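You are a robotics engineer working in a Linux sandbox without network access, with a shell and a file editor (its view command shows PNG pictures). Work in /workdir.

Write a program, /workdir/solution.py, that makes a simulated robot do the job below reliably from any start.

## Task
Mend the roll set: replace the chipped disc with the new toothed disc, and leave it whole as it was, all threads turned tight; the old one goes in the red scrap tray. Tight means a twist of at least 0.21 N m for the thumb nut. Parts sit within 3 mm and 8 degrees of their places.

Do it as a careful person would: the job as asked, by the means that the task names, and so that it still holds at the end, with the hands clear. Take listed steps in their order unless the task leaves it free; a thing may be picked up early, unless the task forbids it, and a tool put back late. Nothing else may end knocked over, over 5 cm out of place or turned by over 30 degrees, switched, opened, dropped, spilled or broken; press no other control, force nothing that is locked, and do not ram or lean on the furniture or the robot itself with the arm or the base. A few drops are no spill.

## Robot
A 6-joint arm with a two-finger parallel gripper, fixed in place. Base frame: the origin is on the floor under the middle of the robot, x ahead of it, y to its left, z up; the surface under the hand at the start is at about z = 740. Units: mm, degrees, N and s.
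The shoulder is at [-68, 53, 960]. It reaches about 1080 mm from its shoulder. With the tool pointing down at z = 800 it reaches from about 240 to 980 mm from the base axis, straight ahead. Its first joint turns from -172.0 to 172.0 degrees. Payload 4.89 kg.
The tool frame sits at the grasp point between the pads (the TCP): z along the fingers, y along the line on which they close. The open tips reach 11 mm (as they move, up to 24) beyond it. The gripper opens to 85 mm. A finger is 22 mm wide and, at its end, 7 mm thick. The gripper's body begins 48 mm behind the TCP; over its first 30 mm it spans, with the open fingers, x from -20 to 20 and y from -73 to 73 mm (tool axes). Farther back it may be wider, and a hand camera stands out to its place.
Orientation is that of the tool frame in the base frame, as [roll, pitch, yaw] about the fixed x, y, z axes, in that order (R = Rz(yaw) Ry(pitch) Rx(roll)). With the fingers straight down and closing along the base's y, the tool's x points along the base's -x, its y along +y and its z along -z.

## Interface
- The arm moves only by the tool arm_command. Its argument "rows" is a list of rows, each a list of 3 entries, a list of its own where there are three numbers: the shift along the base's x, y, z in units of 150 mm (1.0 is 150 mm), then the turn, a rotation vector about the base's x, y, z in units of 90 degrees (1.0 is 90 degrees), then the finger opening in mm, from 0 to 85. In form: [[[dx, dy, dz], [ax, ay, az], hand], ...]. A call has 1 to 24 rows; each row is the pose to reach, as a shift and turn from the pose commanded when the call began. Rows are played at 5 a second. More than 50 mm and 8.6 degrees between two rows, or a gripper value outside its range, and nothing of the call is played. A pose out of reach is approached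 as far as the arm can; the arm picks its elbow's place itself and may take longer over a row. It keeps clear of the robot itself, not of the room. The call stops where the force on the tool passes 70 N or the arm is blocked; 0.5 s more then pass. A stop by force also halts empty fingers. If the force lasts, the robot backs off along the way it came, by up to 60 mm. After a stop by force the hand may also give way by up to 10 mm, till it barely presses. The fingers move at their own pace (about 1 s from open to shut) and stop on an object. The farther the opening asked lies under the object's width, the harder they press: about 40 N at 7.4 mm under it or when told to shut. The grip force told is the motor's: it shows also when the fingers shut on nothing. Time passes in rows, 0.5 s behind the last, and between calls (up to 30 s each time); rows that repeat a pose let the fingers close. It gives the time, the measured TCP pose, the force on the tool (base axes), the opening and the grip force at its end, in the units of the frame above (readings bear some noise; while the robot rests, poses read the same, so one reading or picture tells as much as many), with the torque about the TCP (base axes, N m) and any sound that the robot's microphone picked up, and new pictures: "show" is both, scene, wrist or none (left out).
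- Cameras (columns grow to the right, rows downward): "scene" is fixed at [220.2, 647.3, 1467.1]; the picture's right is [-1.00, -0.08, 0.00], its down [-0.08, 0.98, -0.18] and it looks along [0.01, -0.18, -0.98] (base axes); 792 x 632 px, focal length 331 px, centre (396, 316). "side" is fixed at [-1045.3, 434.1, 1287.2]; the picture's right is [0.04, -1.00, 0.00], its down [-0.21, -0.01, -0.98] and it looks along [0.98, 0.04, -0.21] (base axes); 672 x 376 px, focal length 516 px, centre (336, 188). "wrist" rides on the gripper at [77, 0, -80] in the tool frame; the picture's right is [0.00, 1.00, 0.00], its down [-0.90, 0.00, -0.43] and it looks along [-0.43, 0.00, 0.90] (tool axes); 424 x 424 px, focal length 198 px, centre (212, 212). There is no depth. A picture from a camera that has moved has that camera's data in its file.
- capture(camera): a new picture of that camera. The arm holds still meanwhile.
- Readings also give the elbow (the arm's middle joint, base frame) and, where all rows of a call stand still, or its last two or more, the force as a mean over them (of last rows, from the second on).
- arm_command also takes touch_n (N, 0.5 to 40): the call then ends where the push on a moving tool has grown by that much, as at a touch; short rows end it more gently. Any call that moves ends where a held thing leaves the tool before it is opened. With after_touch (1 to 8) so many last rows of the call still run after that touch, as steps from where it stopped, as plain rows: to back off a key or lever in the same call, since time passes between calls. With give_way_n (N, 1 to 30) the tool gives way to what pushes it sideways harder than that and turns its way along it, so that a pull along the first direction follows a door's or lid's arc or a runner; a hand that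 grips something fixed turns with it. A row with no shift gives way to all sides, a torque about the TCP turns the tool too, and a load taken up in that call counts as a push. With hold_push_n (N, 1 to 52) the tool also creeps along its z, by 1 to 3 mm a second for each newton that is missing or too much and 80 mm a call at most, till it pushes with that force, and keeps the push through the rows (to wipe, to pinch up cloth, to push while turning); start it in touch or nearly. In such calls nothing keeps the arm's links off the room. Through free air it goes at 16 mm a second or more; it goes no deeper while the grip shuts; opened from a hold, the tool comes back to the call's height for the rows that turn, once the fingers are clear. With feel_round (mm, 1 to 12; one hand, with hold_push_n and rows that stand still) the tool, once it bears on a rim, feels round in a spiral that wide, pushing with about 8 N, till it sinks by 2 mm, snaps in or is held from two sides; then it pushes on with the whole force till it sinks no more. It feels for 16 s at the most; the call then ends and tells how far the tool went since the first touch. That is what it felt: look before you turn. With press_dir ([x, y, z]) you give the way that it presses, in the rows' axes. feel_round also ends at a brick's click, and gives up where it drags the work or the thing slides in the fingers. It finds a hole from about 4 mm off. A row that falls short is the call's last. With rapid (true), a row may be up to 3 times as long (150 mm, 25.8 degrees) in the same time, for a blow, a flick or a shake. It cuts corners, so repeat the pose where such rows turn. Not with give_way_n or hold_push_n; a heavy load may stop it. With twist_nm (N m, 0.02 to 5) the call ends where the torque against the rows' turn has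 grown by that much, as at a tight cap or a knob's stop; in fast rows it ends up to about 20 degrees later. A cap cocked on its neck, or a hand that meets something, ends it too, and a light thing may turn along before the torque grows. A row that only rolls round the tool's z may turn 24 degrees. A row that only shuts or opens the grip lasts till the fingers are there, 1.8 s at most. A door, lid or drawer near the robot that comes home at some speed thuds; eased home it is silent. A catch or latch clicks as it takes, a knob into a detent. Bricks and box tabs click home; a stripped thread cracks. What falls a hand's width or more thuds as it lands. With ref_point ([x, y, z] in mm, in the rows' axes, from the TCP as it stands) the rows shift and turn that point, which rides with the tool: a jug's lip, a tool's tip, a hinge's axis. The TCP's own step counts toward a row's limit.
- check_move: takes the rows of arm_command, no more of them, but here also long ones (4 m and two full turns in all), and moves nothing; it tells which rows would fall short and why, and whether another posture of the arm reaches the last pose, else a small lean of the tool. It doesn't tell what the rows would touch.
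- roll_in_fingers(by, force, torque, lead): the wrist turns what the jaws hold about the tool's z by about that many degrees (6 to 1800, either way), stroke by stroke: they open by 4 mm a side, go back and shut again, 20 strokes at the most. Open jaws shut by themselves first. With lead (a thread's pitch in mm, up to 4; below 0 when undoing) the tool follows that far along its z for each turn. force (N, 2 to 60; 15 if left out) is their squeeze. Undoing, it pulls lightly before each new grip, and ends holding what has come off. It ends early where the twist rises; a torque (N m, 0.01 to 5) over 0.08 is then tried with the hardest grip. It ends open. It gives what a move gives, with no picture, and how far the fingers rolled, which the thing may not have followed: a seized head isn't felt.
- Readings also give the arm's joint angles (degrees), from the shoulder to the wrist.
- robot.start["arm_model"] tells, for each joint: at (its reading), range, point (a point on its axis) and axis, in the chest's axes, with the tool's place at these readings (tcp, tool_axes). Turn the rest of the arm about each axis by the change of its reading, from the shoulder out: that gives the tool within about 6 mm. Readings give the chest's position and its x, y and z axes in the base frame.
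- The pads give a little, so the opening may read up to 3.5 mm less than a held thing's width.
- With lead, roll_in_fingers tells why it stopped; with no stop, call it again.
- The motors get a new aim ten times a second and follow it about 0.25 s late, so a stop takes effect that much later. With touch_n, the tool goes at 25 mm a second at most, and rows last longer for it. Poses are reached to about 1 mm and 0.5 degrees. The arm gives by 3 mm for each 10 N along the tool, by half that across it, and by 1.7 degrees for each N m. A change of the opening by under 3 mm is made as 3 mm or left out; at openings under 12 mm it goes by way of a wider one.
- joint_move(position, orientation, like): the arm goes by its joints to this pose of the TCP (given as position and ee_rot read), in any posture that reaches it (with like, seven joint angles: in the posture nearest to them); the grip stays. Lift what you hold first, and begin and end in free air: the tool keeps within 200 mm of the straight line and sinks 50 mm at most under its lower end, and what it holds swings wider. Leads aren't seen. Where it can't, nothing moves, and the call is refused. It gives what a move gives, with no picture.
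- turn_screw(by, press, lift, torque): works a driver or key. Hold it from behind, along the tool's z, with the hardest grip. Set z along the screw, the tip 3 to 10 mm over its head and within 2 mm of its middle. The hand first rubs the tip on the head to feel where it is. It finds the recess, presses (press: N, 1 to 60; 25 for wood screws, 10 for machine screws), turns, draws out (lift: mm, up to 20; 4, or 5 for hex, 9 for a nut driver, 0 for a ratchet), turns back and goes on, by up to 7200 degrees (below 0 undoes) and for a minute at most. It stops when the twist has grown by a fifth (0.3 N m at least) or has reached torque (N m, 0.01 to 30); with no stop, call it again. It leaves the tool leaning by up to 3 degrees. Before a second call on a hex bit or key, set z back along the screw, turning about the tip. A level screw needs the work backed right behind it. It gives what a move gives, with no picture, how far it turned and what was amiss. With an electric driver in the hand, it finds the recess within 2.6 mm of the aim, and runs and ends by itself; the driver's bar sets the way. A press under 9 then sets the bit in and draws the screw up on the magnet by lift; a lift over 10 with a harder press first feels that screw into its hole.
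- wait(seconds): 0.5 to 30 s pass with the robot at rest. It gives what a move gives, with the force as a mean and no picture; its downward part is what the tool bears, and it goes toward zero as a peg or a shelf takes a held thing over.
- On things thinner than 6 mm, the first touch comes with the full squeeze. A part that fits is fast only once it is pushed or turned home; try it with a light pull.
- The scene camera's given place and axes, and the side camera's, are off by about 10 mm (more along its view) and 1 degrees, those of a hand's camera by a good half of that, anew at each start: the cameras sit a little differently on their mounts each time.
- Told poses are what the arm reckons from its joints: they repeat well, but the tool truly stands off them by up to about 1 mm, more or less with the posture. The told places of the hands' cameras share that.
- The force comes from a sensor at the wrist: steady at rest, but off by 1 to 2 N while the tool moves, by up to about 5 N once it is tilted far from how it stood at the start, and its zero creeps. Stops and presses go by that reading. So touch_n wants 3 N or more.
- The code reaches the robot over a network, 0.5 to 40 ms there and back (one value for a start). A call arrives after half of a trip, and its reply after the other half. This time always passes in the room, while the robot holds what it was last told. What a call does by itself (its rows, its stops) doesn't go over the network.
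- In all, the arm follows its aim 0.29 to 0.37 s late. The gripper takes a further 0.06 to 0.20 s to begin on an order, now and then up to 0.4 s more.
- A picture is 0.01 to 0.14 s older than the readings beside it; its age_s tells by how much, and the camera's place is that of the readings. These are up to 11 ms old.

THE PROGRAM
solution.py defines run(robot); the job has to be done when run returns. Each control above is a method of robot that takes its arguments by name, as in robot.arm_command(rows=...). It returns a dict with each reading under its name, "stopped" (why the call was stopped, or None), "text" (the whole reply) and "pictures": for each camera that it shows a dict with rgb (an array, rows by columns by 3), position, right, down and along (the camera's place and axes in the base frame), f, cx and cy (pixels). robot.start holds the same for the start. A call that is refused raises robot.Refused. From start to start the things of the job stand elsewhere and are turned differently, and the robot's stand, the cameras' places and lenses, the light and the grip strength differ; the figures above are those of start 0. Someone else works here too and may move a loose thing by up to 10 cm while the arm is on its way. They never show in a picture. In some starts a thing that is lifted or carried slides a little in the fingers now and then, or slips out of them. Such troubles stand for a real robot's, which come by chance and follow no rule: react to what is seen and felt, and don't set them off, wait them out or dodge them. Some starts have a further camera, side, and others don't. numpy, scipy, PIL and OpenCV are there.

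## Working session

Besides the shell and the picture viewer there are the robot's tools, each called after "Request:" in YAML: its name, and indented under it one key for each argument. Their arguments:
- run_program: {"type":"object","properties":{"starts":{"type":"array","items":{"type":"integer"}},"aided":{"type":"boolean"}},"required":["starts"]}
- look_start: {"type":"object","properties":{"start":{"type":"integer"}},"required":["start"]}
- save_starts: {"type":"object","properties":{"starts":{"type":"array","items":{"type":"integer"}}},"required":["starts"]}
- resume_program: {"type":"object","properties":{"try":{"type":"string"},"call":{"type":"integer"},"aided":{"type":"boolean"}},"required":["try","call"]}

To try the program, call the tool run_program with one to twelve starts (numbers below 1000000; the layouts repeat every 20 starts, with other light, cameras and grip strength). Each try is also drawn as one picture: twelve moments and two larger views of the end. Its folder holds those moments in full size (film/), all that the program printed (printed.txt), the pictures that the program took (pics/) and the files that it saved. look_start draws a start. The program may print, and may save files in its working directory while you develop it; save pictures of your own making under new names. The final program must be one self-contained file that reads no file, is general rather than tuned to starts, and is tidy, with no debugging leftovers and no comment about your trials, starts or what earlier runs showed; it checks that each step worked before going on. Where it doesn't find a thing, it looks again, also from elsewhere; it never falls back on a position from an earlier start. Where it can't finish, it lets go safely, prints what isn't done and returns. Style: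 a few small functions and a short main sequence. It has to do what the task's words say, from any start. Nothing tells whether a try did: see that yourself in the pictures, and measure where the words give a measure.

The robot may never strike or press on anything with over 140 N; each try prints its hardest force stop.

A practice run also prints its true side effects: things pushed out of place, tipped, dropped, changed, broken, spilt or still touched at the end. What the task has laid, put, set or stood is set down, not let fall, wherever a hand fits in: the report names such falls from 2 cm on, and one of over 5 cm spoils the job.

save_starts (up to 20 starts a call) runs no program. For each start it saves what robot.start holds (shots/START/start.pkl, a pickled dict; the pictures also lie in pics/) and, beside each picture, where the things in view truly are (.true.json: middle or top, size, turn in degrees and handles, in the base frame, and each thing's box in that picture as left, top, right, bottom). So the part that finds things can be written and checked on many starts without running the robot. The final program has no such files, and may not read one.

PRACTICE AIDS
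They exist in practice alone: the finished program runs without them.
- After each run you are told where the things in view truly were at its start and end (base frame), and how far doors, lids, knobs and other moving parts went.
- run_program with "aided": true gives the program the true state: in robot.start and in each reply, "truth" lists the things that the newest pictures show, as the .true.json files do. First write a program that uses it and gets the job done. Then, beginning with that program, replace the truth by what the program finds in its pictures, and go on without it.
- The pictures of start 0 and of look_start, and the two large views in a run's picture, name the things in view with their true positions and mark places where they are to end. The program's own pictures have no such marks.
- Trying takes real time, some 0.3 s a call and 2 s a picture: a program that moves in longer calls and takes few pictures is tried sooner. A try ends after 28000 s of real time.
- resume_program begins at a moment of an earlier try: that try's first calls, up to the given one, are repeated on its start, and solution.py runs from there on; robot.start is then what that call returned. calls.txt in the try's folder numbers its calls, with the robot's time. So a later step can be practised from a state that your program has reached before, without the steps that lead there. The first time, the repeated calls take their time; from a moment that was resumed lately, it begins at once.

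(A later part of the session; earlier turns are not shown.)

View /workdir/v/a.jpg

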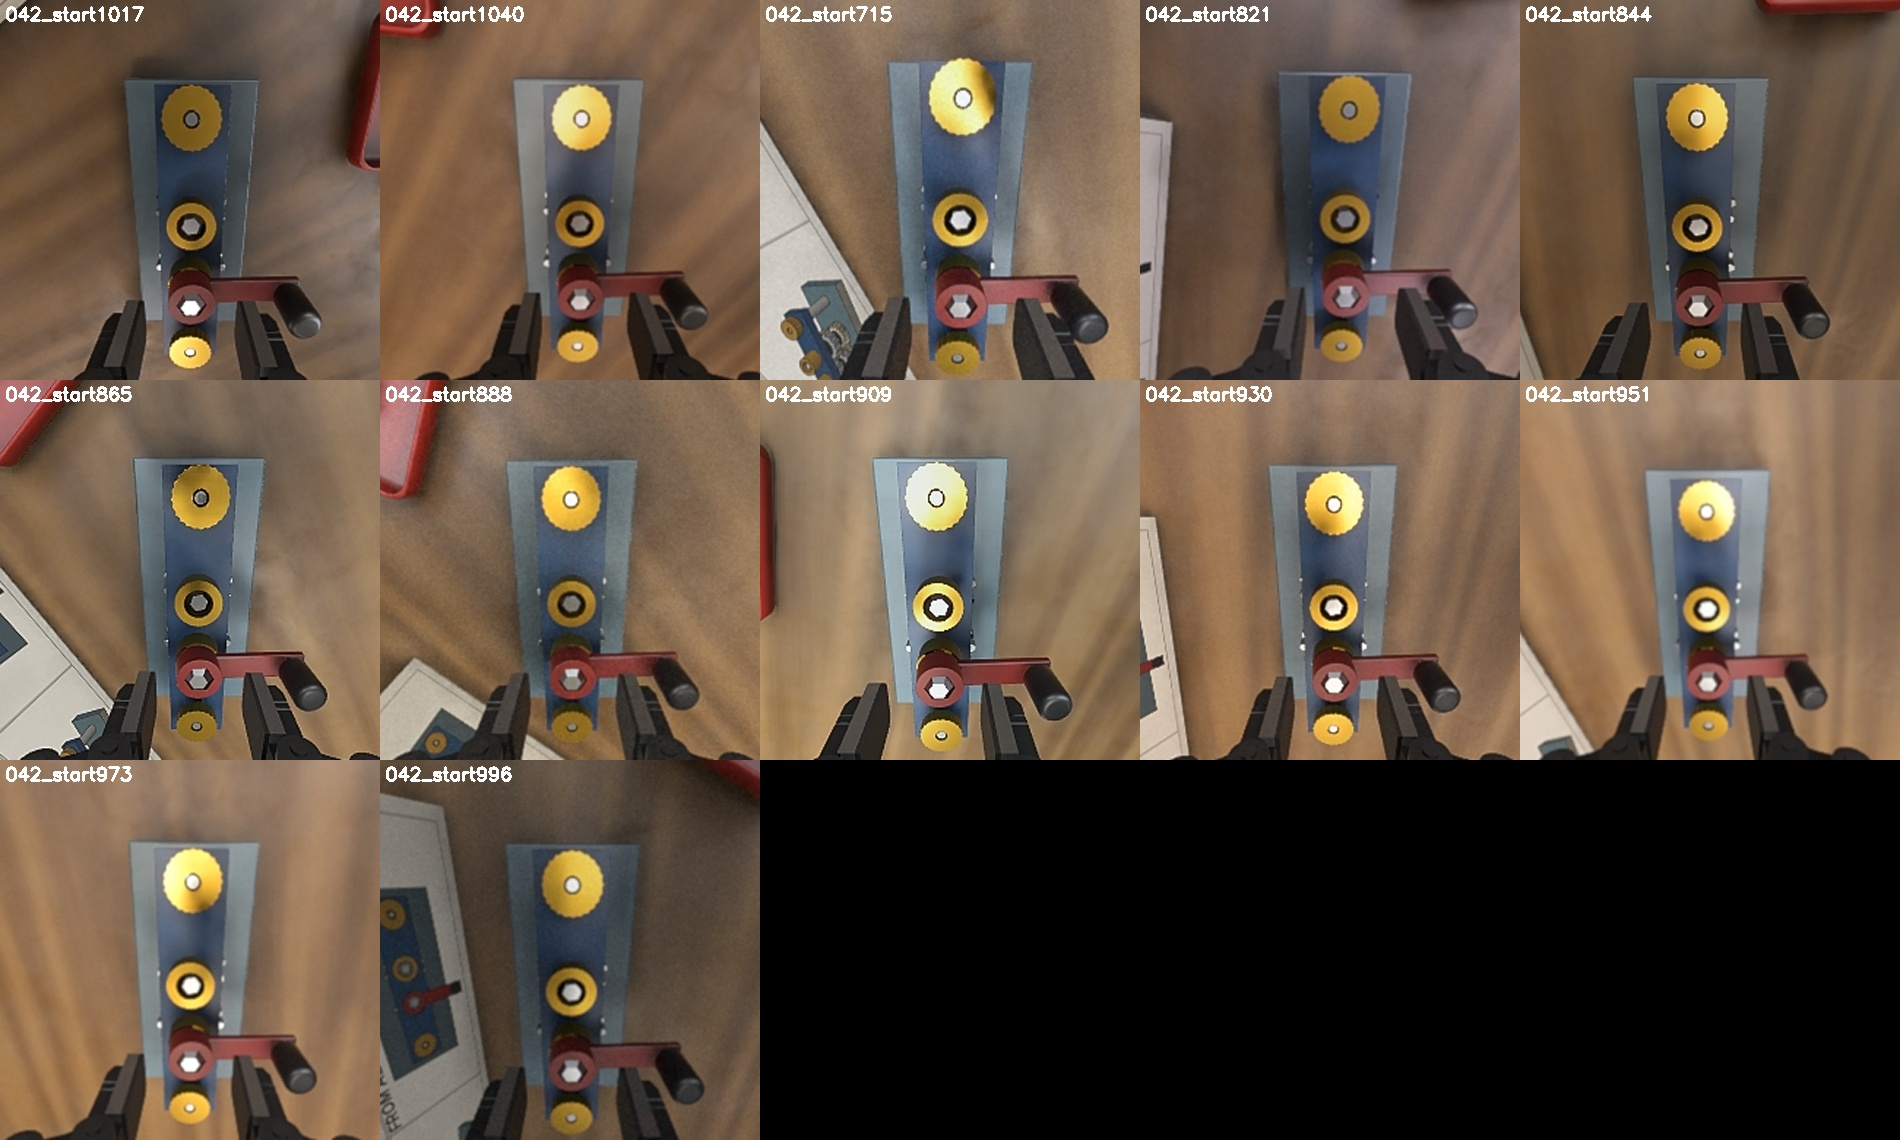

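View /workdir/v/b.jpg

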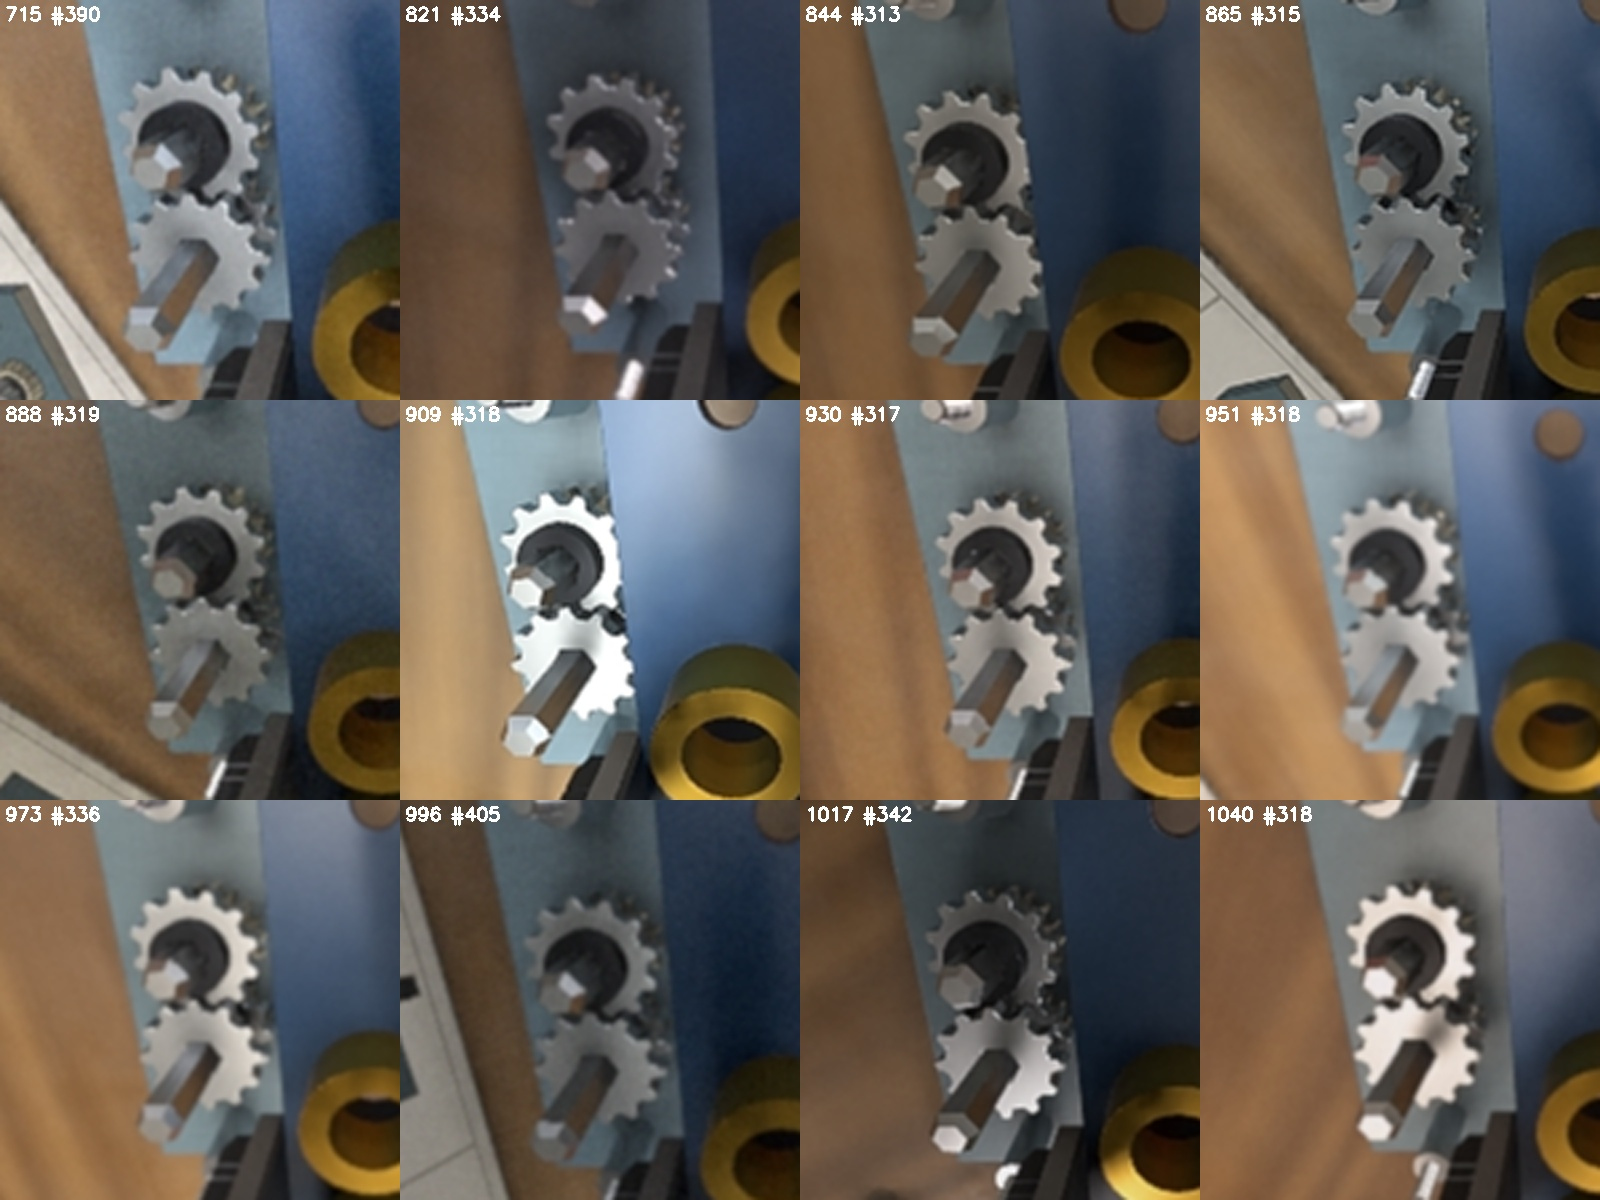

